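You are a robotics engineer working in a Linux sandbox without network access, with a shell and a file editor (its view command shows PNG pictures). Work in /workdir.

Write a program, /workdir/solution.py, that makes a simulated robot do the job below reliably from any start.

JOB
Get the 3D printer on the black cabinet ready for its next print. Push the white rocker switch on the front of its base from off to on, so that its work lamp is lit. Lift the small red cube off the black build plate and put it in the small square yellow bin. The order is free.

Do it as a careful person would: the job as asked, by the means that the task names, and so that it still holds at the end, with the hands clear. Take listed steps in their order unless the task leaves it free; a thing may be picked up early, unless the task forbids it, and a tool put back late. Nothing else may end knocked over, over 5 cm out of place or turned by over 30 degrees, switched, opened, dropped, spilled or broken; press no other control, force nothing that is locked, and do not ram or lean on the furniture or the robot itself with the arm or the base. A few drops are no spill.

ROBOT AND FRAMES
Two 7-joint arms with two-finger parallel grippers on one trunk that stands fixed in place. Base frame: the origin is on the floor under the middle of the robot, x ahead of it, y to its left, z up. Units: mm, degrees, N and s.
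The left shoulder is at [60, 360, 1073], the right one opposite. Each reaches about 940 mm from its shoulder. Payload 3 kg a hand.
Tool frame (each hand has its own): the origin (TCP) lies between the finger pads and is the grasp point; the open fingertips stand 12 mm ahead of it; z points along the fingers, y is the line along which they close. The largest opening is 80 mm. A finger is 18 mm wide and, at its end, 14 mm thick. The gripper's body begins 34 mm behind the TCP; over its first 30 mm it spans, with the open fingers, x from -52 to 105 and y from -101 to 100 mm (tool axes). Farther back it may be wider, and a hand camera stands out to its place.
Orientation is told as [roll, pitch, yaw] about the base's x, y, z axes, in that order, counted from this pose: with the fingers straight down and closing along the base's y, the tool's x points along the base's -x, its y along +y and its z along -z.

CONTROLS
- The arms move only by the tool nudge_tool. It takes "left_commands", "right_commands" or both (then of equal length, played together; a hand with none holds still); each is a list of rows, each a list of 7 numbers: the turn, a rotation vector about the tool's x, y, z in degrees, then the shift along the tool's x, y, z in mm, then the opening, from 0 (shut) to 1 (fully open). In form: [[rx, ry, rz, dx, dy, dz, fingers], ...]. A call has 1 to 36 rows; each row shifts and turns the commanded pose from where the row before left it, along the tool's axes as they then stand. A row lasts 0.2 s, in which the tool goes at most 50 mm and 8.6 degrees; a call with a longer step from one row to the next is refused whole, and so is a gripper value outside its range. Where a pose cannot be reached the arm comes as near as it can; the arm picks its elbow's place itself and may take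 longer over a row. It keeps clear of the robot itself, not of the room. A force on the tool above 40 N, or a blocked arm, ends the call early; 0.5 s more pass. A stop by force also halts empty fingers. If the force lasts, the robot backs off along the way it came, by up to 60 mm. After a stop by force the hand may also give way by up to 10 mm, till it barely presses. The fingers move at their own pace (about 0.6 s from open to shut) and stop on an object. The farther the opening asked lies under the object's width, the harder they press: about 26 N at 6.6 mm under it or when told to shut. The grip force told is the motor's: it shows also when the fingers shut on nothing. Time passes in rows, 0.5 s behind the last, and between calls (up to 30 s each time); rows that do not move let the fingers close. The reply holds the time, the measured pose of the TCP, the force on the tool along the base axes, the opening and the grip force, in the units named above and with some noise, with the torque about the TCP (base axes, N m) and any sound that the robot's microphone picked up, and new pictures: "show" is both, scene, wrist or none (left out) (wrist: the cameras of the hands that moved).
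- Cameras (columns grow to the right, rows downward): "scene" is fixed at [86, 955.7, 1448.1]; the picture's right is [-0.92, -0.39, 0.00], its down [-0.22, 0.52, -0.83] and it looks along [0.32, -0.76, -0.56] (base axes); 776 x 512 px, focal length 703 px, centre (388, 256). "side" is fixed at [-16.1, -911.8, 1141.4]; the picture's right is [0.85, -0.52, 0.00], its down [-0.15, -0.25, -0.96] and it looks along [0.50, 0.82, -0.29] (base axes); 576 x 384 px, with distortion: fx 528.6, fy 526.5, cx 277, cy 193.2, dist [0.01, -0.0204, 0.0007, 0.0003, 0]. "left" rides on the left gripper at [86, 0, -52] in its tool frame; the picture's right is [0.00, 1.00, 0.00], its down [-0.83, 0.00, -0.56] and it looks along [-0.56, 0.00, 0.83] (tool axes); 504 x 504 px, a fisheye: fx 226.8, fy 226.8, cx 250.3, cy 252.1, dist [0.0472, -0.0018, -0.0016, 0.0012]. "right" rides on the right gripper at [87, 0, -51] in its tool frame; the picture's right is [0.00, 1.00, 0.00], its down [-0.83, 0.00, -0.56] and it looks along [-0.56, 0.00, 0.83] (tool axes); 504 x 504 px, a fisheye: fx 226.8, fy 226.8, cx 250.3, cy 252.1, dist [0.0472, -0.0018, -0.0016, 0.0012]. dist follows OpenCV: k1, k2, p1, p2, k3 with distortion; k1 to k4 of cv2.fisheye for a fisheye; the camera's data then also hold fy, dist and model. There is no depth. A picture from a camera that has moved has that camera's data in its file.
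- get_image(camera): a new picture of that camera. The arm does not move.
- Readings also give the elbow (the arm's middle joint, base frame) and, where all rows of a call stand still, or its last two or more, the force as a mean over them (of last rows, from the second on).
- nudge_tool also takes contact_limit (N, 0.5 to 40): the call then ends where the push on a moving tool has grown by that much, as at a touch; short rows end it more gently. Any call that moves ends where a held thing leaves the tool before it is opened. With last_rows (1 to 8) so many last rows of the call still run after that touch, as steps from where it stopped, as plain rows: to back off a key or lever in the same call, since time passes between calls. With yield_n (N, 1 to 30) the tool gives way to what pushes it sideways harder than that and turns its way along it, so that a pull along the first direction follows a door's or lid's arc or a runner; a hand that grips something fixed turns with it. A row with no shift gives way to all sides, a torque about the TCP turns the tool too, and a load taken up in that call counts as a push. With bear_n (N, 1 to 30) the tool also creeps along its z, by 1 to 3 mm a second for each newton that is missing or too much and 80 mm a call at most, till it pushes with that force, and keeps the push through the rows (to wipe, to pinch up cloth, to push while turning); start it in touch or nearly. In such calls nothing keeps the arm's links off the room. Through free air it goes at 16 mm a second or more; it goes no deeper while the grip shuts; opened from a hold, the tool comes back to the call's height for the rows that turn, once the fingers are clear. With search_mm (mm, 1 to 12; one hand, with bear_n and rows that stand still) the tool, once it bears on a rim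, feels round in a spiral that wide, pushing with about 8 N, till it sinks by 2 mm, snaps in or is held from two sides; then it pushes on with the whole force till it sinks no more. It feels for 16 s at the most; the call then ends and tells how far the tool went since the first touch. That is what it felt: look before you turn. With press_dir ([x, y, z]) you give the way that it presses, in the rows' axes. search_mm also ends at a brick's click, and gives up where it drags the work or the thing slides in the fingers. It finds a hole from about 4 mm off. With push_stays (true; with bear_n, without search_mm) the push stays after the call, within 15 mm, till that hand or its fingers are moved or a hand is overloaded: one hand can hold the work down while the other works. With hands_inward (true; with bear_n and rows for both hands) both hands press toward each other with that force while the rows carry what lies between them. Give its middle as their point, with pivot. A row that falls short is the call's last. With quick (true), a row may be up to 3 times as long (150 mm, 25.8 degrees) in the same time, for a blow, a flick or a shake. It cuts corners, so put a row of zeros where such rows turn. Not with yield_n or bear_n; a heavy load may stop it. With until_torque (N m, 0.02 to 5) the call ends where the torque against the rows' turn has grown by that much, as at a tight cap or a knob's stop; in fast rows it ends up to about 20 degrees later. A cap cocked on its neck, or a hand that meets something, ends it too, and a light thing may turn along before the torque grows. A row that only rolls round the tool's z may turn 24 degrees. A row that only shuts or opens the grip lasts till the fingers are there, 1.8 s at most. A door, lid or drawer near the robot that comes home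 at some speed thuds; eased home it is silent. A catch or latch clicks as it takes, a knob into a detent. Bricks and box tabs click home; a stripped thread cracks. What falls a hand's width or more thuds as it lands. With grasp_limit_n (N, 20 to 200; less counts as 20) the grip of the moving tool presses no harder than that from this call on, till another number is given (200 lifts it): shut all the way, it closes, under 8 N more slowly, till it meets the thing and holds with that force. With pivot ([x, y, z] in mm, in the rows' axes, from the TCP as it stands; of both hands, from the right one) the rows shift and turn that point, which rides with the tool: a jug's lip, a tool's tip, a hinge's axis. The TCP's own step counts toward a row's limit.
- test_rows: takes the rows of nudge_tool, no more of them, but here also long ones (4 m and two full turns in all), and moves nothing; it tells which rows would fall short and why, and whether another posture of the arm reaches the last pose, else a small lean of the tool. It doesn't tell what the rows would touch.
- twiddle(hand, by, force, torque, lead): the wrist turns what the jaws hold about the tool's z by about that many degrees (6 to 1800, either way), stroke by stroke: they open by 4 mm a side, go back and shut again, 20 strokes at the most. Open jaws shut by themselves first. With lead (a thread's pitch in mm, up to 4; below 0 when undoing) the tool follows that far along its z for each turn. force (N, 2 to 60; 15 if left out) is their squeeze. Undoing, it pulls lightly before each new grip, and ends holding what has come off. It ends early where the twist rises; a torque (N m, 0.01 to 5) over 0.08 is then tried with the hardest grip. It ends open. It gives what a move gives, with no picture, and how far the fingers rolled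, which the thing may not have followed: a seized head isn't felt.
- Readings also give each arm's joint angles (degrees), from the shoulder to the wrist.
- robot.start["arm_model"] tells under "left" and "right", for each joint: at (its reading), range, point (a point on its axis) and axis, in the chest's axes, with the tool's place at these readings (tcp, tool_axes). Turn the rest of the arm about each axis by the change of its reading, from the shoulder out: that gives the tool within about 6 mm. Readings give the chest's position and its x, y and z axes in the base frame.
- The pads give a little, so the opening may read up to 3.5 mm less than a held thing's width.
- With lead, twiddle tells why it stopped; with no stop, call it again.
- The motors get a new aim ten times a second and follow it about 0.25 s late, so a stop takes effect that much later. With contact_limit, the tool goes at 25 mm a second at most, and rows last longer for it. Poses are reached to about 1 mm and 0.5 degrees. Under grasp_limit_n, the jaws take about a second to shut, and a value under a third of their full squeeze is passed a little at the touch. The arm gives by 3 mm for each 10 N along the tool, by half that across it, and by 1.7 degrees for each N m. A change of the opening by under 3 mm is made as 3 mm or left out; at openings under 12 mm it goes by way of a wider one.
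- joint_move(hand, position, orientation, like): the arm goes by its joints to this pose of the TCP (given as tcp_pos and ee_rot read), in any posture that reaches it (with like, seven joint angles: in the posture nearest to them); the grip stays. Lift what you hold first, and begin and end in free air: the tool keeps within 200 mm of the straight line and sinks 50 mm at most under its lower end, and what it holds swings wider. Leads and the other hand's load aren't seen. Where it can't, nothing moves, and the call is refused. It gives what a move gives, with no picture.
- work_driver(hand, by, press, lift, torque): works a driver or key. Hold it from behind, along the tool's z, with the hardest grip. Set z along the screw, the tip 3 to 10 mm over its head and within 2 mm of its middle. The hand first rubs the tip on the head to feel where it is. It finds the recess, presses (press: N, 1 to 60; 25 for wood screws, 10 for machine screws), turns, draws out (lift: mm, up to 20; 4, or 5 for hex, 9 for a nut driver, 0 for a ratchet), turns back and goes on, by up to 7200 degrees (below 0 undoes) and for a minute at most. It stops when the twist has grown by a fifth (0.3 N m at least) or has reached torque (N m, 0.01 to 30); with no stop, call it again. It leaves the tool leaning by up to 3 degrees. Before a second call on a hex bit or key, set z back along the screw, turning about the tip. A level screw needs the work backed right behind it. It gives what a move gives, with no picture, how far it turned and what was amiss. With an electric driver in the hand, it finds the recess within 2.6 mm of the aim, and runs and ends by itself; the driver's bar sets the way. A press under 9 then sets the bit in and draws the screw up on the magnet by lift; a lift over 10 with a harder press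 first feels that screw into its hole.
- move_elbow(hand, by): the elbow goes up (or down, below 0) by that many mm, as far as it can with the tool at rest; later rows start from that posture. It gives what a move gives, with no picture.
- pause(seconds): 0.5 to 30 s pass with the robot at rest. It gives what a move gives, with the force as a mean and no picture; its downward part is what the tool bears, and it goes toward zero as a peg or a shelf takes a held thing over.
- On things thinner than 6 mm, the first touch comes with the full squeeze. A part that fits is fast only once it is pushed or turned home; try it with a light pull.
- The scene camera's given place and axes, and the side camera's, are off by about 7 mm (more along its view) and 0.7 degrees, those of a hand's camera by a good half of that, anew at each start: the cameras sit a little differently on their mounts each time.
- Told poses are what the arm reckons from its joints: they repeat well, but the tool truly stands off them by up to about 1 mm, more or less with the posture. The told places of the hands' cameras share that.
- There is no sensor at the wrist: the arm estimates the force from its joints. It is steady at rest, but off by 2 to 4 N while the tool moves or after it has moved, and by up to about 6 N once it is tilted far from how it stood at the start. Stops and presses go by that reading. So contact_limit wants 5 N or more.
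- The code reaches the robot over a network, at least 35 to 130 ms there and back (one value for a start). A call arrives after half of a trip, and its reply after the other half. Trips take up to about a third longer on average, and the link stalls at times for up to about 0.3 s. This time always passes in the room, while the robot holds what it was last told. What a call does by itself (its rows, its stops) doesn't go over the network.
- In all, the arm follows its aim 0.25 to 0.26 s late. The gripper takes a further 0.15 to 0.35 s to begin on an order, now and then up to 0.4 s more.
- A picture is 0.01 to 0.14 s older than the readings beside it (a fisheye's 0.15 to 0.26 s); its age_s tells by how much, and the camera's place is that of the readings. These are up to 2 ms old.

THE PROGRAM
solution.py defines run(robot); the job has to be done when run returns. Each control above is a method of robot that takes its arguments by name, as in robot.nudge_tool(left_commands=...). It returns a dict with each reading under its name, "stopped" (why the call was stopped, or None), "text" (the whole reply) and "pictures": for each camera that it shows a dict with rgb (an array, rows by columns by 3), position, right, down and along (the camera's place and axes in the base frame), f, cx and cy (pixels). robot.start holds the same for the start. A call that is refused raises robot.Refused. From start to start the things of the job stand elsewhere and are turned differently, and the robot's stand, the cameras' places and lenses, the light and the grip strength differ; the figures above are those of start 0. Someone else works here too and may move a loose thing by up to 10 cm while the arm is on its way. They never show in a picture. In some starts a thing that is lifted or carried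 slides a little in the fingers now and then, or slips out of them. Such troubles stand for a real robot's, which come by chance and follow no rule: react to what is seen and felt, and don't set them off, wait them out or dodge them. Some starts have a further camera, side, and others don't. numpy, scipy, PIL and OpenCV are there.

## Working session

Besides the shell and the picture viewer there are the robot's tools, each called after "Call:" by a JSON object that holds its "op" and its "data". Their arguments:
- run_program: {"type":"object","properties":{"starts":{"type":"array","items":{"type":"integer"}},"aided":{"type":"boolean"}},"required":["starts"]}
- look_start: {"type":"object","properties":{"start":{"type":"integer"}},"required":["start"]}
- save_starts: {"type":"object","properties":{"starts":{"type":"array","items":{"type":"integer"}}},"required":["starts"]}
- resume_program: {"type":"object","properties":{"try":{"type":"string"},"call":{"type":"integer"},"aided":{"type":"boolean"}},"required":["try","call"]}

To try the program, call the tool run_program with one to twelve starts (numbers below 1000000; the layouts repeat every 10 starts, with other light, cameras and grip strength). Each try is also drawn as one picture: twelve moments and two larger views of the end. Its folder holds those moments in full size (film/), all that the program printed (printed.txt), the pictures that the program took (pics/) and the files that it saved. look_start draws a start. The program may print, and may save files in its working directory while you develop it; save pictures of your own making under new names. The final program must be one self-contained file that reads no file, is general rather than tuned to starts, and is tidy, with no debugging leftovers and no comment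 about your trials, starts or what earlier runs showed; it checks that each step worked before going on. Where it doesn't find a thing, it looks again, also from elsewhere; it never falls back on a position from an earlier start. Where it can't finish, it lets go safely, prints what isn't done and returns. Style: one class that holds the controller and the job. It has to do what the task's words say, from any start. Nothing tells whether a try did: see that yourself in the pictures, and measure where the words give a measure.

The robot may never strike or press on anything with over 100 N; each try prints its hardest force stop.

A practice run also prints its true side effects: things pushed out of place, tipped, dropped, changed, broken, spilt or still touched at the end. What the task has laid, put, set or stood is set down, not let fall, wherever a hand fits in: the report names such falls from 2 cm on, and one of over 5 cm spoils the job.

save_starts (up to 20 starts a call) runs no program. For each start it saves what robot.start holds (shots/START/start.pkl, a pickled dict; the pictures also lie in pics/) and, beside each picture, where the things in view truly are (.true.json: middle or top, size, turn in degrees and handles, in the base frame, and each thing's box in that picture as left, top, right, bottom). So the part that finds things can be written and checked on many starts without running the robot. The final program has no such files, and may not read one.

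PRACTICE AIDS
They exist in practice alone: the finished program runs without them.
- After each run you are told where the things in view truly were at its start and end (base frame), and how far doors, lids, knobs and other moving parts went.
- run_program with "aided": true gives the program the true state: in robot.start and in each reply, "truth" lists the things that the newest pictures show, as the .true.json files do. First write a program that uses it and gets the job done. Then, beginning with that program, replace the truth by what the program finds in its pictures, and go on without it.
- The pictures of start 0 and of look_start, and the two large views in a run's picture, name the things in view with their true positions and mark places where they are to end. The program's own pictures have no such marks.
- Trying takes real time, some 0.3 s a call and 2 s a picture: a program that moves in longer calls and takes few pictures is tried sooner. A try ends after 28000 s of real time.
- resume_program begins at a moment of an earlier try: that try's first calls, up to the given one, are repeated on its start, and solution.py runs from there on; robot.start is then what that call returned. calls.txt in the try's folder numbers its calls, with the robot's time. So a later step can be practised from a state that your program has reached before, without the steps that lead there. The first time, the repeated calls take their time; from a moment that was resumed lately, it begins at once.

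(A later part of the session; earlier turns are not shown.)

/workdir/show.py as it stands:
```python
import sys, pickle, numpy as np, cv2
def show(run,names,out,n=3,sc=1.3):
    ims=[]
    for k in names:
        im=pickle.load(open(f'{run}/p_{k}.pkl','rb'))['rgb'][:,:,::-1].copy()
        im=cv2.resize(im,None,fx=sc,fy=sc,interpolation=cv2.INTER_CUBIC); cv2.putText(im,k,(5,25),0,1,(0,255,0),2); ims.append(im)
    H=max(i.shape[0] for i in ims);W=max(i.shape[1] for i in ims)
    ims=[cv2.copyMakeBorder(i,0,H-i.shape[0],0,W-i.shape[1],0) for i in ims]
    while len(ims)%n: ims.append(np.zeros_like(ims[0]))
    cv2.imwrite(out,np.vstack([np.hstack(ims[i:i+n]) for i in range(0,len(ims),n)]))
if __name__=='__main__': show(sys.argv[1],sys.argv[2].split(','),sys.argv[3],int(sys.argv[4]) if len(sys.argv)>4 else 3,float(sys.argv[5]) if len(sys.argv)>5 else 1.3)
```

Call:
{"op": "run_program", "data": {"starts": [2,3,4,5,6,7,8,9], "aided": true}}

```text
start 2: the program ran to its end; ended at 46 s after 37 calls; force stops 0; side effects: cube was dragged, not carried; picture: runs/006_start2/film.png
truly, at the start (base frame, mm): three-d printer light switch middle [575.0, -100.0, 651.0], turned to -12.0 degrees (shut -12.0, open 12.0); test cube middle [763.0, 30.0, 747.0], turned -90.0 degrees; printed bin middle [578.0, 340.0, 620.0], turned -114.0 degrees; filament feed tube middle [744.0, -252.0, 1018.0]; print head middle [716.0, -120.0, 831.0], slid to -0.0 (shut -14.0, open 280.0); print head cable middle [727.0, 75.0, 905.0]; filament dryer dry button middle [721.0, -347.0, 812.0], slid to -0.0 (shut 0.0, open 3.0); three-d printer file button middle [596.0, -224.0, 665.0], slid to -0.0 (shut 0.0, open 3.0); three-d printer print button middle [596.0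, -186.0, 665.0], slid to -0.0 (shut 0.0, open 3.0); printer gantry middle [787.0, 108.0, 814.0], slid to -0.0 (shut -16.0, open 240.0); three-d printer purge button middle [578.0, -224.0, 649.0], slid to -0.0 (shut 0.0, open 3.0); three-d printer heat button middle [578.0, -186.0, 649.0], slid to -0.0 (shut 0.0, open 3.0); filament spool middle [885.0, -362.0, 879.0], turned -172.0 degrees; filament dryer heat dial middle [716.0, -507.0, 812.0], turned to 0.0 degrees (shut 0.0, open 120.0); soldering mat middle [455.0, -508.0, 763.0], turned -89.0 degrees; three-d printer belt knob middle [491.0, 34.0, 672.0], turned to 135.0 degrees (shut 0.0, open 270.0)
truly, at the end (base frame, mm): three-d printer light switch middle [577.0, -100.0, 651.0], turned to 12.0 degrees (shut -12.0, open 12.0); test cube middle [827.0, 45.0, 747.0], turned -96.0 degrees; printed bin middle [574.0, 344.0, 620.0], turned -112.0 degrees; three-d printer power switch middle [650.0, 236.0, 646.0], turned to 12.0 degrees (shut -12.0, open 12.0); black camera lead middle [734.0, 319.0, 642.0]; orange camera lead middle [733.0, 317.0, 634.0]; tied coil of cable middle [729.0, 322.0, 607.0], turned -86.0 degrees; filament feed tube middle [744.0, -252.0, 1018.0]; filament dryer dry button middle [721.0, -347.0, 812.0], slid to -0.0 (shut 0.0, open 3.0); print head middle [716.0, -120.0, 831.0], slid to -0.0 (shut -14.0, open 280.0); printer gantry middle [787.0, 108.0, 814.0], slid to -0.0 (shut -16.0, open 240.0); soldering mat middle [455.0, -508.0, 763.0], turned -89.0 degrees; three-d printer file button middle [596.0, -224.0, 665.0], slid to -0.0 (shut 0.0, open 3.0); three-d printer print button middle [596.0, -186.0, 665.0], slid to -0.0 (shut 0.0, open 3.0); three-d printer purge button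 middle [578.0, -224.0, 649.0], slid to -0.0 (shut 0.0, open 3.0); print head cable middle [727.0, 75.0, 905.0]
truly, parts that move: three-d printer light switch turns from -12 (shut) to 12 (open) degrees: -12 at the start, -12 to 12 on the way, 12 at the end; print head slides from -14 (shut) to 280 (open) mm: -0 at the start, -0 to -0 on the way, -0 at the end; filament dryer dry button slides from 0 (shut) to 3 (open) mm: -0 at the start, -0 to -0 on the way, -0 at the end; three-d printer file button slides from 0 (shut) to 3 (open) mm: -0 at the start, -0 to -0 on the way, -0 at the end; three-d printer print button slides from 0 (shut) to 3 (open) mm: -0 at the start, -0 to -0 on the way, -0 at the end; printer gantry slides from -16 (shut) to 240 (open) mm: -0 at the start, -0 to -0 on the way, -0 at the end; three-d printer purge button slides from 0 (shut) to 3 (open) mm: -0 at the start, -0 to -0 on the way, -0 at the end; three-d printer heat button slides from 0 (shut) to 3 (open) mm: -0 at the start, -0 to -0 on the way, -0 at the end

start 3: the program ran to its end; ended at 46 s after 37 calls; force stops 0; side effects: none; picture: runs/006_start3/film.png
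truly, at the start (base frame, mm): three-d printer light switch middle [575.0, -200.0, 651.0], turned to -12.0 degrees (shut -12.0, open 12.0); test cube middle [763.0, -70.0, 747.0], turned -90.0 degrees; printed bin middle [520.0, 284.0, 620.0], turned -6.0 degrees; print head cable middle [727.0, -25.0, 905.0]; printer gantry middle [787.0, 8.0, 814.0], slid to -0.0 (shut -16.0, open 240.0); filament feed tube middle [744.0, -352.0, 1018.0]; print head middle [716.0, -220.0, 831.0], slid to -0.0 (shut -14.0, open 280.0); three-d printer power switch middle [650.0, 136.0, 646.0], turned to 12.0 degrees (shut -12.0, open 12.0); black camera lead middle [734.0, 219.0, 642.0]; orange camera lead middle [733.0, 217.0, 634.0]; build plate middle [844.0, -70.0, 733.0], turned -90.0 degrees; three-d printer belt knob middle [491.0, -66.0, 672.0], turned to 135.0 degrees (shut 0.0, open 270.0); three-d printer print button middle [596.0, -286.0, 665.0], slid to -0.0 (shut 0.0, open 3.0); tied coil of cable middle [729.0, 222.0, 607.0], turned -86.0 degrees; print bed middle [857.0, -69.0, 725.0], slid to 0.0 (shut 0.0, open 270.0); filament dryer dry button middle [721.0, -447.0, 812.0], slid to -0.0 (shut 0.0, open 3.0)
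truly, at the end (base frame, mm): three-d printer light switch middle [577.0, -200.0, 651.0], turned to 12.0 degrees (shut -12.0, open 12.0); test cube middle [520.0, 286.0, 616.0], turned -165.0 degrees; printed bin middle [520.0, 284.0, 620.0], turned -6.0 degrees; black camera lead middle [734.0, 219.0, 642.0]; orange camera lead middle [733.0, 217.0, 634.0]; print head middle [716.0, -220.0, 831.0], slid to -0.0 (shut -14.0, open 280.0); tied coil of cable middle [729.0, 222.0, 607.0], turned -86.0 degrees; filament feed tube middle [744.0, -352.0, 1018.0]; three-d printer print button middle [596.0, -286.0, 665.0], slid to -0.0 (shut 0.0, open 3.0); three-d printer file button middle [596.0, -324.0, 665.0], slid to -0.0 (shut 0.0, open 3.0); three-d printer heat button middle [578.0, -286.0, 649.0], slid to -0.0 (shut 0.0, open 3.0); three-d printer purge button middle [578.0, -324.0, 649.0], slid to -0.0 (shut 0.0, open 3.0); filament dryer dry button middle [721.0, -447.0, 812.0], slid to -0.0 (shut 0.0, open 3.0); print head cable middle [727.0, -25.0, 905.0]; three-d printer belt knob middle [491.0, -66.0, 672.0], turned to 135.0 degrees (shut 0.0, open 270.0); tape scrap middle [476.0, -237.0, 600.0], turned -15.0 degrees
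truly, parts that move: three-d printer light switch turns from -12 (shut) to 12 (open) degrees: -12 at the start, -12 to 12 on the way, 12 at the end; printer gantry slides from -16 (shut) to 240 (open) mm: -0 at the start, -0 to -0 on the way, -0 at the end; print head slides from -14 (shut) to 280 (open) mm: -0 at the start, -0 to -0 on the way, -0 at the end; three-d printer power switch turns from -12 (shut) to 12 (open) degrees: 12 at the start, 12 to 12 on the way, 12 at the end; three-d printer belt knob turns from 0 (shut) to 270 (open) degrees: 135 at the start, 135 to 135 on the way, 135 at the end; three-d printer print button slides from 0 (shut) to 3 (open) mm: -0 at the start, -0 to -0 on the way, -0 at the end; print bed slides from 0 (shut) to 270 (open) mm: 0 at the start, 0 to 0 on the way, 0 at the end; filament dryer dry button slides from 0 (shut) to 3 (open) mm: -0 at the start, -0 to -0 on the way, -0 at the end

start 4: the program ran to its end; ended at 43 s after 37 calls; force stops 0; side effects: none; picture: runs/006_start4/film.png
truly, at the start (base frame, mm): three-d printer light switch middle [575.0, -200.0, 651.0], turned to -12.0 degrees (shut -12.0, open 12.0); test cube middle [763.0, -70.0, 747.0], turned -90.0 degrees; printed bin middle [606.0, 263.0, 620.0], turned -10.0 degrees; print head cable middle [727.0, -25.0, 905.0]; print head middle [716.0, -220.0, 831.0], slid to -0.0 (shut -14.0, open 280.0); filament feed tube middle [744.0, -352.0, 1018.0]; three-d printer print button middle [596.0, -286.0, 665.0], slid to -0.0 (shut 0.0, open 3.0); three-d printer file button middle [596.0, -324.0, 665.0], slid to -0.0 (shut 0.0, open 3.0); three-d printer heat button middle [578.0, -286.0, 649.0], slid to -0.0 (shut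 0.0, open 3.0); three-d printer purge button middle [578.0, -324.0, 649.0], slid to -0.0 (shut 0.0, open 3.0); filament dryer dry button middle [721.0, -447.0, 812.0], slid to -0.0 (shut 0.0, open 3.0); tape scrap middle [476.0, -237.0, 600.0], turned -15.0 degrees; three-d printer belt knob middle [491.0, -66.0, 672.0], turned to 135.0 degrees (shut 0.0, open 270.0); masking tape roll middle [533.0, -400.0, 620.0], turned 60.0 degrees; printer gantry middle [787.0, 8.0, 814.0], slid to -0.0 (shut -16.0, open 240.0); soldering mat middle [455.0, -608.0, 763.0], turned -89.0 degrees
truly, at the end (base frame, mm): three-d printer light switch middle [577.0, -200.0, 651.0], turned to 12.0 degrees (shut -12.0, open 12.0); test cube middle [605.0, 267.0, 616.0], turned -164.0 degrees; printed bin middle [606.0, 263.0, 620.0], turned -10.0 degrees; three-d printer power switch middle [650.0, 136.0, 646.0], turned to 12.0 degrees (shut -12.0, open 12.0); black camera lead middle [734.0, 219.0, 642.0]; orange camera lead middle [733.0, 217.0, 634.0]; tied coil of cable middle [729.0, 222.0, 607.0], turned -86.0 degrees; print head middle [716.0, -220.0, 831.0], slid to -0.0 (shut -14.0, open 280.0); filament feed tube middle [744.0, -352.0, 1018.0]; printer gantry middle [787.0, 8.0, 814.0], slid to -0.0 (shut -16.0, open 240.0); three-d printer print button middle [596.0, -286.0, 665.0], slid to -0.0 (shut 0.0, open 3.0); three-d printer file button middle [596.0, -324.0, 665.0], slid to -0.0 (shut 0.0, open 3.0); three-d printer heat button middle [578.0, -286.0, 649.0], slid to -0.0 (shut 0.0, open 3.0); three-d printer purge button middle [578.0, -324.0, 649.0], slid to -0.0 (shut 0.0, open 3.0); print head cable middle [727.0, -25.0, 905.0]; filament dryer dry button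 middle [721.0, -447.0, 812.0], slid to -0.0 (shut 0.0, open 3.0)
truly, parts that move: three-d printer light switch turns from -12 (shut) to 12 (open) degrees: -12 at the start, -12 to 12 on the way, 12 at the end; print head slides from -14 (shut) to 280 (open) mm: -0 at the start, -0 to -0 on the way, -0 at the end; three-d printer print button slides from 0 (shut) to 3 (open) mm: -0 at the start, -0 to -0 on the way, -0 at the end; three-d printer file button slides from 0 (shut) to 3 (open) mm: -0 at the start, -0 to -0 on the way, -0 at the end; three-d printer heat button slides from 0 (shut) to 3 (open) mm: -0 at the start, -0 to -0 on the way, -0 at the end; three-d printer purge button slides from 0 (shut) to 3 (open) mm: -0 at the start, -0 to -0 on the way, -0 at the end; filament dryer dry button slides from 0 (shut) to 3 (open) mm: -0 at the start, -0 to -0 on the way, -0 at the end; three-d printer belt knob turns from 0 (shut) to 270 (open) degrees: 135 at the start, 135 to 135 on the way, 135 at the end

start 5: the program ran to its end; ended at 49 s after 37 calls; force stops 0; side effects: none; picture: runs/006_start5/film.png
truly, at the start (base frame, mm): three-d printer light switch middle [575.0, -150.0, 651.0], turned to -12.0 degrees (shut -12.0, open 12.0); test cube middle [763.0, -20.0, 747.0], turned -90.0 degrees; printed bin middle [622.0, 322.0, 620.0], turned 95.0 degrees; print head cable middle [727.0, 25.0, 905.0]; filament feed tube middle [744.0, -302.0, 1018.0]; print head middle [716.0, -170.0, 831.0], slid to -0.0 (shut -14.0, open 280.0); printer gantry middle [787.0, 58.0, 814.0], slid to -0.0 (shut -16.0, open 240.0); filament dryer dry button middle [721.0, -397.0, 812.0], slid to -0.0 (shut 0.0, open 3.0); three-d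 printer print button middle [596.0, -236.0, 665.0], slid to -0.0 (shut 0.0, open 3.0); three-d printer file button middle [596.0, -274.0, 665.0], slid to -0.0 (shut 0.0, open 3.0); three-d printer power switch middle [650.0, 186.0, 646.0], turned to 12.0 degrees (shut -12.0, open 12.0); three-d printer heat button middle [578.0, -236.0, 649.0], slid to -0.0 (shut 0.0, open 3.0); three-d printer purge button middle [578.0, -274.0, 649.0], slid to -0.0 (shut 0.0, open 3.0); soldering mat middle [455.0, -558.0, 763.0], turned -89.0 degrees; black camera lead middle [734.0, 269.0, 642.0]; masking tape roll middle [533.0, -350.0, 620.0], turned 60.0 degrees
truly, at the end (base frame, mm): three-d printer light switch middle [577.0, -150.0, 651.0], turned to 12.0 degrees (shut -12.0, open 12.0); test cube middle [620.0, 332.0, 616.0], turned -165.0 degrees; printed bin middle [623.0, 322.0, 620.0], turned 95.0 degrees; black camera lead middle [734.0, 269.0, 642.0]; orange camera lead middle [733.0, 267.0, 634.0]; three-d printer power switch middle [650.0, 186.0, 646.0], turned to 12.0 degrees (shut -12.0, open 12.0); tied coil of cable middle [729.0, 272.0, 607.0], turned -86.0 degrees; filament feed tube middle [744.0, -302.0, 1018.0]; print head middle [716.0, -170.0, 831.0], slid to -0.0 (shut -14.0, open 280.0); filament dryer dry button middle [721.0, -397.0, 812.0], slid to -0.0 (shut 0.0, open 3.0); printer gantry middle [787.0, 58.0, 814.0], slid to -0.0 (shut -16.0, open 240.0); three-d printer file button middle [596.0, -274.0, 665.0], slid to -0.0 (shut 0.0, open 3.0); three-d printer print button middle [596.0, -236.0, 665.0], slid to -0.0 (shut 0.0, open 3.0); three-d printer purge button middle [578.0, -274.0, 649.0], slid to -0.0 (shut 0.0, open 3.0); three-d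 printer heat button middle [578.0, -236.0, 649.0], slid to -0.0 (shut 0.0, open 3.0); print head cable middle [727.0, 25.0, 905.0]
truly, parts that move: three-d printer light switch turns from -12 (shut) to 12 (open) degrees: -12 at the start, -12 to 12 on the way, 12 at the end; print head slides from -14 (shut) to 280 (open) mm: -0 at the start, -0 to -0 on the way, -0 at the end; printer gantry slides from -16 (shut) to 240 (open) mm: -0 at the start, -0 to -0 on the way, -0 at the end; filament dryer dry button slides from 0 (shut) to 3 (open) mm: -0 at the start, -0 to -0 on the way, -0 at the end; three-d printer print button slides from 0 (shut) to 3 (open) mm: -0 at the start, -0 to -0 on the way, -0 at the end; three-d printer file button slides from 0 (shut) to 3 (open) mm: -0 at the start, -0 to -0 on the way, -0 at the end; three-d printer power switch turns from -12 (shut) to 12 (open) degrees: 12 at the start, 12 to 12 on the way, 12 at the end; three-d printer heat button slides from 0 (shut) to 3 (open) mm: -0 at the start, -0 to -0 on the way, -0 at the end

start 6: the program ran to its end; ended at 48 s after 37 calls; force stops 0; side effects: none; picture: runs/006_start6/film.png
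truly, at the start (base frame, mm): three-d printer light switch middle [575.0, -200.0, 651.0], turned to -12.0 degrees (shut -12.0, open 12.0); test cube middle [763.0, -70.0, 747.0], turned -90.0 degrees; printed bin middle [605.0, 234.0, 620.0], turned 31.0 degrees; print head cable middle [727.0, -25.0, 905.0]; filament feed tube middle [744.0, -352.0, 1018.0]; printer gantry middle [787.0, 8.0, 814.0], slid to -0.0 (shut -16.0, open 240.0); print head middle [716.0, -220.0, 831.0], slid to -0.0 (shut -14.0, open 280.0); three-d printer print button middle [596.0, -286.0, 665.0], slid to -0.0 (shut 0.0, open 3.0); three-d printer file button middle [596.0, -324.0, 665.0], slid to -0.0 (shut 0.0, open 3.0); three-d printer heat button middle [578.0, -286.0, 649.0], slid to -0.0 (shut 0.0, open 3.0); three-d printer purge button middle [578.0, -324.0, 649.0], slid to -0.0 (shut 0.0, open 3.0); three-d printer power switch middle [650.0, 136.0, 646.0], turned to 12.0 degrees (shut -12.0, open 12.0); filament dryer dry button middle [721.0, -447.0, 812.0], slid to -0.0 (shut 0.0, open 3.0); tape scrap middle [476.0, -237.0, 600.0], turned -15.0 degrees; three-d printer belt knob middle [491.0, -66.0, 672.0], turned to 135.0 degrees (shut 0.0, open 270.0); masking tape roll middle [533.0, -400.0, 620.0], turned 60.0 degrees
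truly, at the end (base frame, mm): three-d printer light switch middle [577.0, -200.0, 651.0], turned to 12.0 degrees (shut -12.0, open 12.0); test cube middle [605.0, 238.0, 616.0], turned -165.0 degrees; printed bin middle [605.0, 234.0, 620.0], turned 31.0 degrees; three-d printer power switch middle [650.0, 136.0, 646.0], turned to 12.0 degrees (shut -12.0, open 12.0); black camera lead middle [734.0, 219.0, 642.0]; orange camera lead middle [733.0, 217.0, 634.0]; tied coil of cable middle [729.0, 222.0, 607.0], turned -86.0 degrees; print head middle [716.0, -220.0, 831.0], slid to -0.0 (shut -14.0, open 280.0); filament feed tube middle [744.0, -352.0, 1018.0]; printer gantry middle [787.0, 8.0, 814.0], slid to -0.0 (shut -16.0, open 240.0); print head cable middle [727.0, -25.0, 905.0]; three-d printer print button middle [596.0, -286.0, 665.0], slid to -0.0 (shut 0.0, open 3.0); three-d printer file button middle [596.0, -324.0, 665.0], slid to -0.0 (shut 0.0, open 3.0); three-d printer heat button middle [578.0, -286.0, 649.0], slid to -0.0 (shut 0.0, open 3.0); three-d printer purge button middle [578.0, -324.0, 649.0], slid to -0.0 (shut 0.0, open 3.0); three-d printer belt knob middle [491.0, -66.0, 672.0], turned to 135.0 degrees (shut 0.0, open 270.0)
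truly, parts that move: three-d printer light switch turns from -12 (shut) to 12 (open) degrees: -12 at the start, -12 to 12 on the way, 12 at the end; printer gantry slides from -16 (shut) to 240 (open) mm: -0 at the start, -0 to -0 on the way, -0 at the end; print head slides from -14 (shut) to 280 (open) mm: -0 at the start, -0 to -0 on the way, -0 at the end; three-d printer print button slides from 0 (shut) to 3 (open) mm: -0 at the start, -0 to -0 on the way, -0 at the end; three-d printer file button slides from 0 (shut) to 3 (open) mm: -0 at the start, -0 to -0 on the way, -0 at the end; three-d printer heat button slides from 0 (shut) to 3 (open) mm: -0 at the start, -0 to -0 on the way, -0 at the end; three-d printer purge button slides from 0 (shut) to 3 (open) mm: -0 at the start, -0 to -0 on the way, -0 at the end; three-d printer power switch turns from -12 (shut) to 12 (open) degrees: 12 at the start, 12 to 12 on the way, 12 at the end

start 7: the program ran to its end; ended at 46 s after 37 calls; force stops 0; side effects: none; picture: runs/006_start7/film.png
truly, at the start (base frame, mm): three-d printer light switch middle [575.0, -200.0, 651.0], turned to -12.0 degrees (shut -12.0, open 12.0); test cube middle [763.0, -70.0, 747.0], turned -90.0 degrees; printed bin middle [532.0, 250.0, 620.0], turned -143.0 degrees; filament feed tube middle [744.0, -352.0, 1018.0]; filament dryer dry button middle [721.0, -447.0, 812.0], slid to -0.0 (shut 0.0, open 3.0); print head middle [716.0, -220.0, 831.0], slid to -0.0 (shut -14.0, open 280.0); three-d printer file button middle [596.0, -324.0, 665.0], slid to -0.0 (shut 0.0, open 3.0); three-d printer print button middle [596.0, -286.0, 665.0], slid to -0.0 (shut 0.0, open 3.0); three-d printer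 purge button middle [578.0, -324.0, 649.0], slid to -0.0 (shut 0.0, open 3.0); print head cable middle [727.0, -25.0, 905.0]; three-d printer heat button middle [578.0, -286.0, 649.0], slid to -0.0 (shut 0.0, open 3.0); masking tape roll middle [533.0, -400.0, 620.0], turned 60.0 degrees; filament dryer heat dial middle [716.0, -607.0, 812.0], turned to 0.0 degrees (shut 0.0, open 120.0); soldering mat middle [455.0, -608.0, 763.0], turned -89.0 degrees; filament spool middle [885.0, -462.0, 879.0], turned -172.0 degrees; purge bin middle [725.0, -312.0, 660.0], turned -90.0 degrees
truly, at the end (base frame, mm): three-d printer light switch middle [577.0, -200.0, 651.0], turned to 12.0 degrees (shut -12.0, open 12.0); test cube middle [531.0, 255.0, 616.0], turned -165.0 degrees; printed bin middle [532.0, 250.0, 620.0], turned -143.0 degrees; three-d printer power switch middle [650.0, 136.0, 646.0], turned to 12.0 degrees (shut -12.0, open 12.0); black camera lead middle [734.0, 219.0, 642.0]; orange camera lead middle [733.0, 217.0, 634.0]; tied coil of cable middle [729.0, 222.0, 607.0], turned -86.0 degrees; print head middle [716.0, -220.0, 831.0], slid to -0.0 (shut -14.0, open 280.0); filament feed tube middle [744.0, -352.0, 1018.0]; three-d printer print button middle [596.0, -286.0, 665.0], slid to -0.0 (shut 0.0, open 3.0); three-d printer file button middle [596.0, -324.0, 665.0], slid to -0.0 (shut 0.0, open 3.0); three-d printer heat button middle [578.0, -286.0, 649.0], slid to -0.0 (shut 0.0, open 3.0); three-d printer purge button middle [578.0, -324.0, 649.0], slid to -0.0 (shut 0.0, open 3.0); three-d printer belt knob middle [491.0, -66.0, 672.0], turned to 135.0 degrees (shut 0.0, open 270.0); filament dryer dry button middle [721.0, -447.0,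 812.0], slid to -0.0 (shut 0.0, open 3.0); print head cable middle [727.0, -25.0, 905.0]
truly, parts that move: three-d printer light switch turns from -12 (shut) to 12 (open) degrees: -12 at the start, -12 to 12 on the way, 12 at the end; filament dryer dry button slides from 0 (shut) to 3 (open) mm: -0 at the start, -0 to -0 on the way, -0 at the end; print head slides from -14 (shut) to 280 (open) mm: -0 at the start, -0 to -0 on the way, -0 at the end; three-d printer file button slides from 0 (shut) to 3 (open) mm: -0 at the start, -0 to -0 on the way, -0 at the end; three-d printer print button slides from 0 (shut) to 3 (open) mm: -0 at the start, -0 to -0 on the way, -0 at the end; three-d printer purge button slides from 0 (shut) to 3 (open) mm: -0 at the start, -0 to -0 on the way, -0 at the end; three-d printer heat button slides from 0 (shut) to 3 (open) mm: -0 at the start, -0 to -0 on the way, -0 at the end; filament dryer heat dial turns from 0 (shut) to 120 (open) degrees: 0 at the start, 0 to 0 on the way, 0 at the end

start 8: the program ran to its end; ended at 44 s after 37 calls; force stops 0; side effects: none; picture: runs/006_start8/film.png
truly, at the start (base frame, mm): three-d printer light switch middle [575.0, -150.0, 651.0], turned to -12.0 degrees (shut -12.0, open 12.0); test cube middle [763.0, -20.0, 747.0], turned -90.0 degrees; printed bin middle [540.0, 230.0, 620.0], turned -121.0 degrees; print head cable middle [727.0, 25.0, 905.0]; filament feed tube middle [744.0, -302.0, 1018.0]; printer gantry middle [787.0, 58.0, 814.0], slid to -0.0 (shut -16.0, open 240.0); print head middle [716.0, -170.0, 831.0], slid to -0.0 (shut -14.0, open 280.0); three-d printer power switch middle [650.0, 186.0, 646.0], turned to 12.0 degrees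 (shut -12.0, open 12.0); filament dryer dry button middle [721.0, -397.0, 812.0], slid to -0.0 (shut 0.0, open 3.0); three-d printer belt knob middle [491.0, -16.0, 672.0], turned to 135.0 degrees (shut 0.0, open 270.0); three-d printer print button middle [596.0, -236.0, 665.0], slid to -0.0 (shut 0.0, open 3.0); three-d printer file button middle [596.0, -274.0, 665.0], slid to -0.0 (shut 0.0, open 3.0); black camera lead middle [734.0, 269.0, 642.0]; orange camera lead middle [733.0, 267.0, 634.0]; three-d printer heat button middle [578.0, -236.0, 649.0], slid to -0.0 (shut 0.0, open 3.0); three-d printer purge button middle [578.0, -274.0, 649.0], slid to -0.0 (shut 0.0, open 3.0)
truly, at the end (base frame, mm): three-d printer light switch middle [577.0, -150.0, 651.0], turned to 11.9 degrees (shut -12.0, open 12.0); test cube middle [539.0, 236.0, 616.0], turned -165.0 degrees; printed bin middle [540.0, 230.0, 620.0], turned -121.0 degrees; three-d printer power switch middle [650.0, 186.0, 646.0], turned to 12.0 degrees (shut -12.0, open 12.0); black camera lead middle [734.0, 269.0, 642.0]; orange camera lead middle [733.0, 267.0, 634.0]; tied coil of cable middle [729.0, 272.0, 607.0], turned -86.0 degrees; three-d printer belt knob middle [491.0, -16.0, 672.0], turned to 135.0 degrees (shut 0.0, open 270.0); filament feed tube middle [744.0, -302.0, 1018.0]; print head middle [716.0, -170.0, 831.0], slid to -0.0 (shut -14.0, open 280.0); printer gantry middle [787.0, 58.0, 814.0], slid to -0.0 (shut -16.0, open 240.0); print head cable middle [727.0, 25.0, 905.0]; filament dryer dry button middle [721.0, -397.0, 812.0], slid to -0.0 (shut 0.0, open 3.0); three-d printer file button middle [596.0, -274.0, 665.0], slid to -0.0 (shut 0.0, open 3.0); three-d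 printer print button middle [596.0, -236.0, 665.0], slid to -0.0 (shut 0.0, open 3.0); tape scrap middle [511.0, -39.0, 600.0], turned -65.0 degrees
truly, parts that move: three-d printer light switch turns from -12 (shut) to 12 (open) degrees: -12 at the start, -12 to 11.9 on the way, 11.9 at the end; printer gantry slides from -16 (shut) to 240 (open) mm: -0 at the start, -0 to -0 on the way, -0 at the end; print head slides from -14 (shut) to 280 (open) mm: -0 at the start, -0 to -0 on the way, -0 at the end; three-d printer power switch turns from -12 (shut) to 12 (open) degrees: 12 at the start, 12 to 12 on the way, 12 at the end; filament dryer dry button slides from 0 (shut) to 3 (open) mm: -0 at the start, -0 to -0 on the way, -0 at the end; three-d printer belt knob turns from 0 (shut) to 270 (open) degrees: 135 at the start, 135 to 135 on the way, 135 at the end; three-d printer print button slides from 0 (shut) to 3 (open) mm: -0 at the start, -0 to -0 on the way, -0 at the end; three-d printer file button slides from 0 (shut) to 3 (open) mm: -0 at the start, -0 to -0 on the way, -0 at the end

start 9: the program ran to its end; ended at 46 s after 37 calls; force stops 0; side effects: none; picture: runs/006_start9/film.png
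truly, at the start (base frame, mm): three-d printer light switch middle [575.0, -150.0, 651.0], turned to -12.0 degrees (shut -12.0, open 12.0); test cube middle [763.0, -20.0, 747.0], turned -90.0 degrees; printed bin middle [574.0, 256.0, 620.0], turned 94.0 degrees; print head cable middle [727.0, 25.0, 905.0]; filament feed tube middle [744.0, -302.0, 1018.0]; print head middle [716.0, -170.0, 831.0], slid to -0.0 (shut -14.0, open 280.0); printer gantry middle [787.0, 58.0, 814.0], slid to -0.0 (shut -16.0, open 240.0); three-d printer file button middle [596.0, -274.0, 665.0], slid to -0.0 (shut 0.0, open 3.0); three-d printer print button middle [596.0, -236.0, 665.0], slid to -0.0 (shut 0.0, open 3.0); three-d printer power switch middle [650.0, 186.0, 646.0], turned to 12.0 degrees (shut -12.0, open 12.0); three-d printer purge button middle [578.0, -274.0, 649.0], slid to -0.0 (shut 0.0, open 3.0); three-d printer heat button middle [578.0, -236.0, 649.0], slid to -0.0 (shut 0.0, open 3.0); filament dryer dry button middle [721.0, -397.0, 812.0], slid to -0.0 (shut 0.0, open 3.0); black camera lead middle [734.0, 269.0, 642.0]; masking tape roll middle [533.0, -350.0, 620.0], turned 60.0 degrees; orange camera lead middle [733.0, 267.0, 634.0]
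truly, at the end (base frame, mm): three-d printer light switch middle [577.0, -150.0, 651.0], turned to 12.0 degrees (shut -12.0, open 12.0); test cube middle [573.0, 261.0, 616.0], turned -165.0 degrees; printed bin middle [575.0, 256.0, 620.0], turned 94.0 degrees; three-d printer power switch middle [650.0, 186.0, 646.0], turned to 12.0 degrees (shut -12.0, open 12.0); black camera lead middle [734.0, 269.0, 642.0]; orange camera lead middle [733.0, 267.0, 634.0]; tied coil of cable middle [729.0, 272.0, 607.0], turned -86.0 degrees; filament feed tube middle [744.0, -302.0, 1018.0]; print head middle [716.0, -170.0, 831.0], slid to -0.0 (shut -14.0, open 280.0); printer gantry middle [787.0, 58.0, 814.0], slid to -0.0 (shut -16.0, open 240.0); print head cable middle [727.0, 25.0, 905.0]; three-d printer belt knob middle [491.0, -16.0, 672.0], turned to 135.0 degrees (shut 0.0, open 270.0); filament dryer dry button middle [721.0, -397.0, 812.0], slid to -0.0 (shut 0.0, open 3.0); three-d printer file button middle [596.0, -274.0, 665.0], slid to -0.0 (shut 0.0, open 3.0); three-d printer print button middle [596.0, -236.0, 665.0], slid to -0.0 (shut 0.0, open 3.0); three-d printer purge button middle [578.0, -274.0, 649.0], slid to -0.0 (shut 0.0, open 3.0)
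truly, parts that move: three-d printer light switch turns from -12 (shut) to 12 (open) degrees: -12 at the start, -12 to 12 on the way, 12 at the end; print head slides from -14 (shut) to 280 (open) mm: -0 at the start, -0 to -0 on the way, -0 at the end; printer gantry slides from -16 (shut) to 240 (open) mm: -0 at the start, -0 to -0 on the way, -0 at the end; three-d printer file button slides from 0 (shut) to 3 (open) mm: -0 at the start, -0 to -0 on the way, -0 at the end; three-d printer print button slides from 0 (shut) to 3 (open) mm: -0 at the start, -0 to -0 on the way, -0 at the end; three-d printer power switch turns from -12 (shut) to 12 (open) degrees: 12 at the start, 12 to 12 on the way, 12 at the end; three-d printer purge button slides from 0 (shut) to 3 (open) mm: -0 at the start, -0 to -0 on the way, -0 at the end; three-d printer heat button slides from 0 (shut) to 3 (open) mm: -0 at the start, -0 to -0 on the way, -0 at the end
```

```bash
cd /workdir; cut -c1-140 runs/006_start2/log.txt; echo; for s in 3 4 5 6 7 8 9; do grep -E "stopped in" runs/006_start$s/log.txt | cut -c1-75; done; python3 show.py runs/006_start2 sl,l0,l1,l2 v/a.png 4 0.95
```

```text
('right', [500, -200, 960], [500.0, -199.8, 960.3], 80.2, '', [])
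('left', [500, 200, 960], [499.6, 200.1, 960.4], 80.2, '', [])
('sr', [763.0, 30.0, 747.0], -90.0, [578.0, 340.0, 620.0], -114.0, -12.0)
('sl', [763.0, 30.0, 747.0], -90.0, [578.0, 340.0, 620.0], -114.0, -12.0)
('right', [561.0, -100.0, 798.0], [562.1, -100.4, 796.8], 80.2, '', [])
('a0', [763.0, 30.0, 747.0], -90.0, [578.0, 340.0, 620.0], -114.0, -12.0)
('right', [576.0, -100.0, 728.0], [575.2, -100.7, 728.4], 0.0, '', [])
('a1', [763.0, 30.0, 747.0], -90.0, [578.0, 340.0, 620.0], -114.0, -12.0)
('right', [571.0, -100.0, 693.0], [571.9, -99.7, 693.7], 0.0, '', [])
('a2', [763.0, 30.0, 747.0], -90.0, [578.0, 340.0, 620.0], -114.0, -12.0)
('right', [572.0, -100.0, 673.0], [570.9, -100.0, 672.7], 0.0, '', [])
('right', [573.0, -100.0, 661.0], [573.3, -99.5, 668.0], 0.0, 'stopped in row 8 (right hand): the force on the tool changed by as much as wa
('right', [571.0, -100.0, 693.0], [570.1, -100.1, 692.0], 0.0, '', [])
('a3', [763.0, 30.0, 747.0], -90.0, [578.0, 340.0, 620.0], -114.0, 12.0)
('right', [480, -260, 960], [479.9, -259.4, 959.9], 0.0, '', [])
('left', [593.0, 70.0, 937.0], [592.4, 69.7, 936.5], 80.2, '', [])
('l0', [763.0, 30.0, 747.0], -90.0, [578.0, 340.0, 620.0], -114.0, 12.0)
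('left', [653.0, 30.0, 877.0], [653.6, 29.4, 878.0], 80.2, '', [])
('l1', [763.0, 30.0, 747.0], -90.0, [578.0, 340.0, 620.0], -114.0, 12.0)
('left', [678.0, 30.0, 817.0], [677.4, 30.4, 816.2], 80.2, '', [])
('l2', [763.0, 30.0, 747.0], -90.0, [578.0, 340.0, 620.0], -114.0, 12.0)
('left', [718.0, 30.0, 769.0], [718.8, 29.6, 769.5], 47.9, '', [])
('left', [752.0, 30.0, 755.0], [752.2, 31.0, 755.6], 47.9, '', [])
('left', [703.0, 30.0, 775.0], [703.0, 30.6, 775.3], 0.0, '', [])
('l3', [827.0, 45.0, 747.0], -96.0, [578.0, 340.0, 620.0], -114.0, 12.0)
('left', [633.0, 110.0, 757.0], [633.1, 108.2, 757.9], 0.0, '', [])
('l4', [827.0, 45.0, 747.0], -96.0, [578.0, 340.0, 620.0], -114.0, 12.0)
('left', [578.0, 340.0, 750.0], [577.8, 341.0, 750.8], 0.0, '', [])
('l5', [827.0, 45.0, 747.0], -96.0, [578.0, 340.0, 620.0], -114.0, 12.0)
('left', [578.0, 340.0, 680.0], [577.7, 340.4, 678.5], 0.0, '', [])
('l6', [827.0, 45.0, 747.0], -96.0, [578.0, 340.0, 620.0], -114.0, 12.0)
('left', [578.0, 340.0, 620.0], [578.0, 340.0, 619.3], 0.0, '', [])
('l7', [827.0, 45.0, 747.0], -96.0, [578.0, 340.0, 620.0], -114.0, 12.0)
('left', [578.0, 340.0, 780.0], [577.4, 341.5, 779.3], 33.8, '', [])
('l8', [827.0, 45.0, 747.0], -96.0, [574.0, 344.0, 620.0], -112.0, 12.0)

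('right', [573.0, -200.0, 661.0], [573.7, -200.4, 668.4], 0.0, 'stopped in 
('left', [520.0, 284.0, 620.0], [520.6, 283.5, 633.7], 24.1, 'stopped in ro
('right', [573.0, -200.0, 661.0], [573.2, -199.4, 668.0], 0.0, 'stopped in 
('left', [606.0, 263.0, 620.0], [606.3, 263.8, 634.8], 24.3, 'stopped in ro
('right', [573.0, -150.0, 661.0], [574.2, -150.2, 668.0], 0.0, 'stopped in 
('left', [622.0, 322.0, 620.0], [622.7, 322.3, 636.7], 24.6, 'stopped in ro
('right', [573.0, -200.0, 661.0], [573.7, -199.9, 667.8], 0.0, 'stopped in 
('left', [605.0, 234.0, 620.0], [605.2, 234.1, 633.5], 24.4, 'stopped in ro
('right', [573.0, -200.0, 661.0], [573.7, -199.9, 668.2], 0.0, 'stopped in 
('left', [532.0, 250.0, 620.0], [532.6, 249.7, 637.2], 24.1, 'stopped in ro
('right', [573.0, -150.0, 661.0], [573.8, -149.8, 668.4], 0.0, 'stopped in 
('left', [540.0, 230.0, 620.0], [540.3, 229.1, 634.7], 24.2, 'stopped in ro
('right', [573.0, -150.0, 661.0], [573.8, -150.3, 668.1], 0.0, 'stopped in 
('left', [574.0, 256.0, 620.0], [574.2, 255.3, 638.1], 24.5, 'stopped in ro
```

View /workdir/v/a.png

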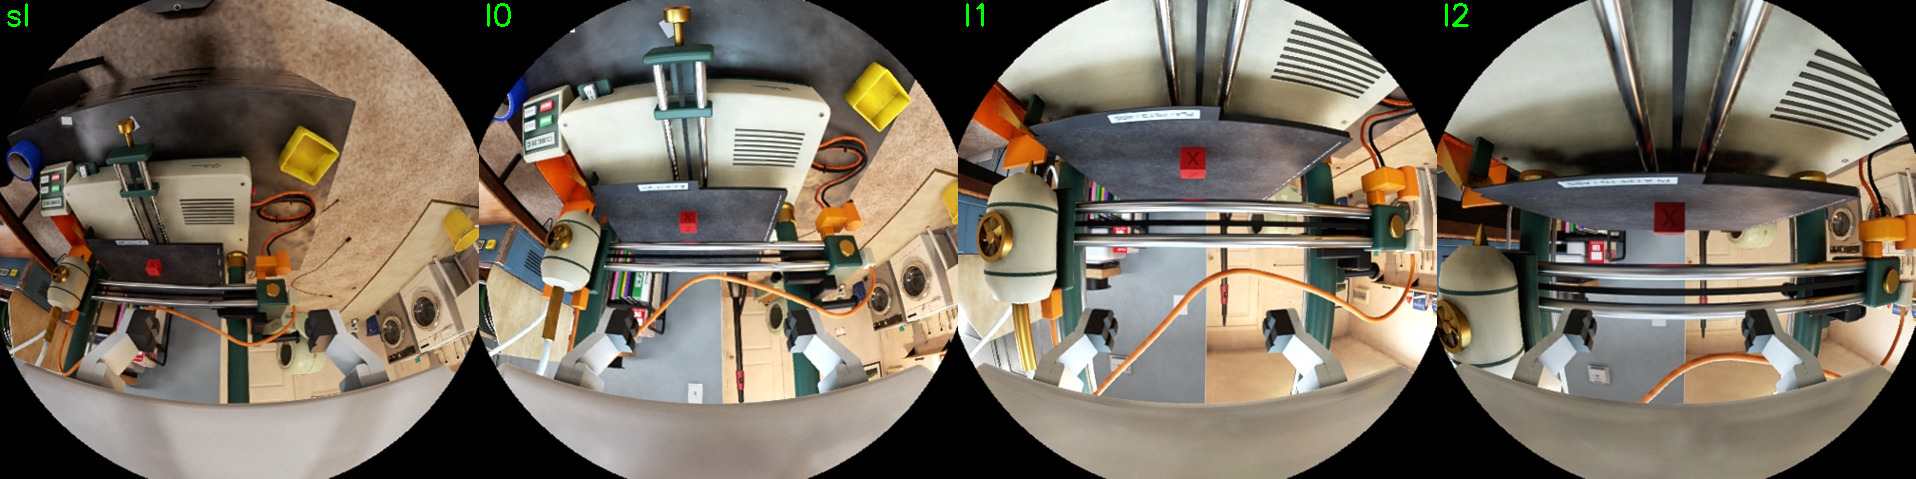

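```bash
cd /workdir; cat runs/006_start2/calls.txt | sed -n 17,30p; ls runs/006_start2/film; cat runs/006_start2/printed.txt | head; python3 show.py runs/006_start2 l2,l3,l4 v/a.png 3 1.1
```

```text
17 17.7 s get_image
18 20.7 s nudge_tool
19 20.8 s get_image
20 21.8 s nudge_tool
21 21.9 s get_image
22 23.5 s nudge_tool
23 25.7 s nudge_tool
24 27.3 s nudge_tool
25 29.2 s nudge_tool
26 29.3 s get_image
27 31.7 s nudge_tool
28 31.8 s get_image
29 34.8 s nudge_tool
30 34.9 s get_image
00_0s.png
01_6s.png
02_6s.png
03_12s.png
04_18s.png
05_23s.png
06_23s.png
07_29s.png
08_35s.png
09_42s.png
10_42s.png
11_46s.png
```

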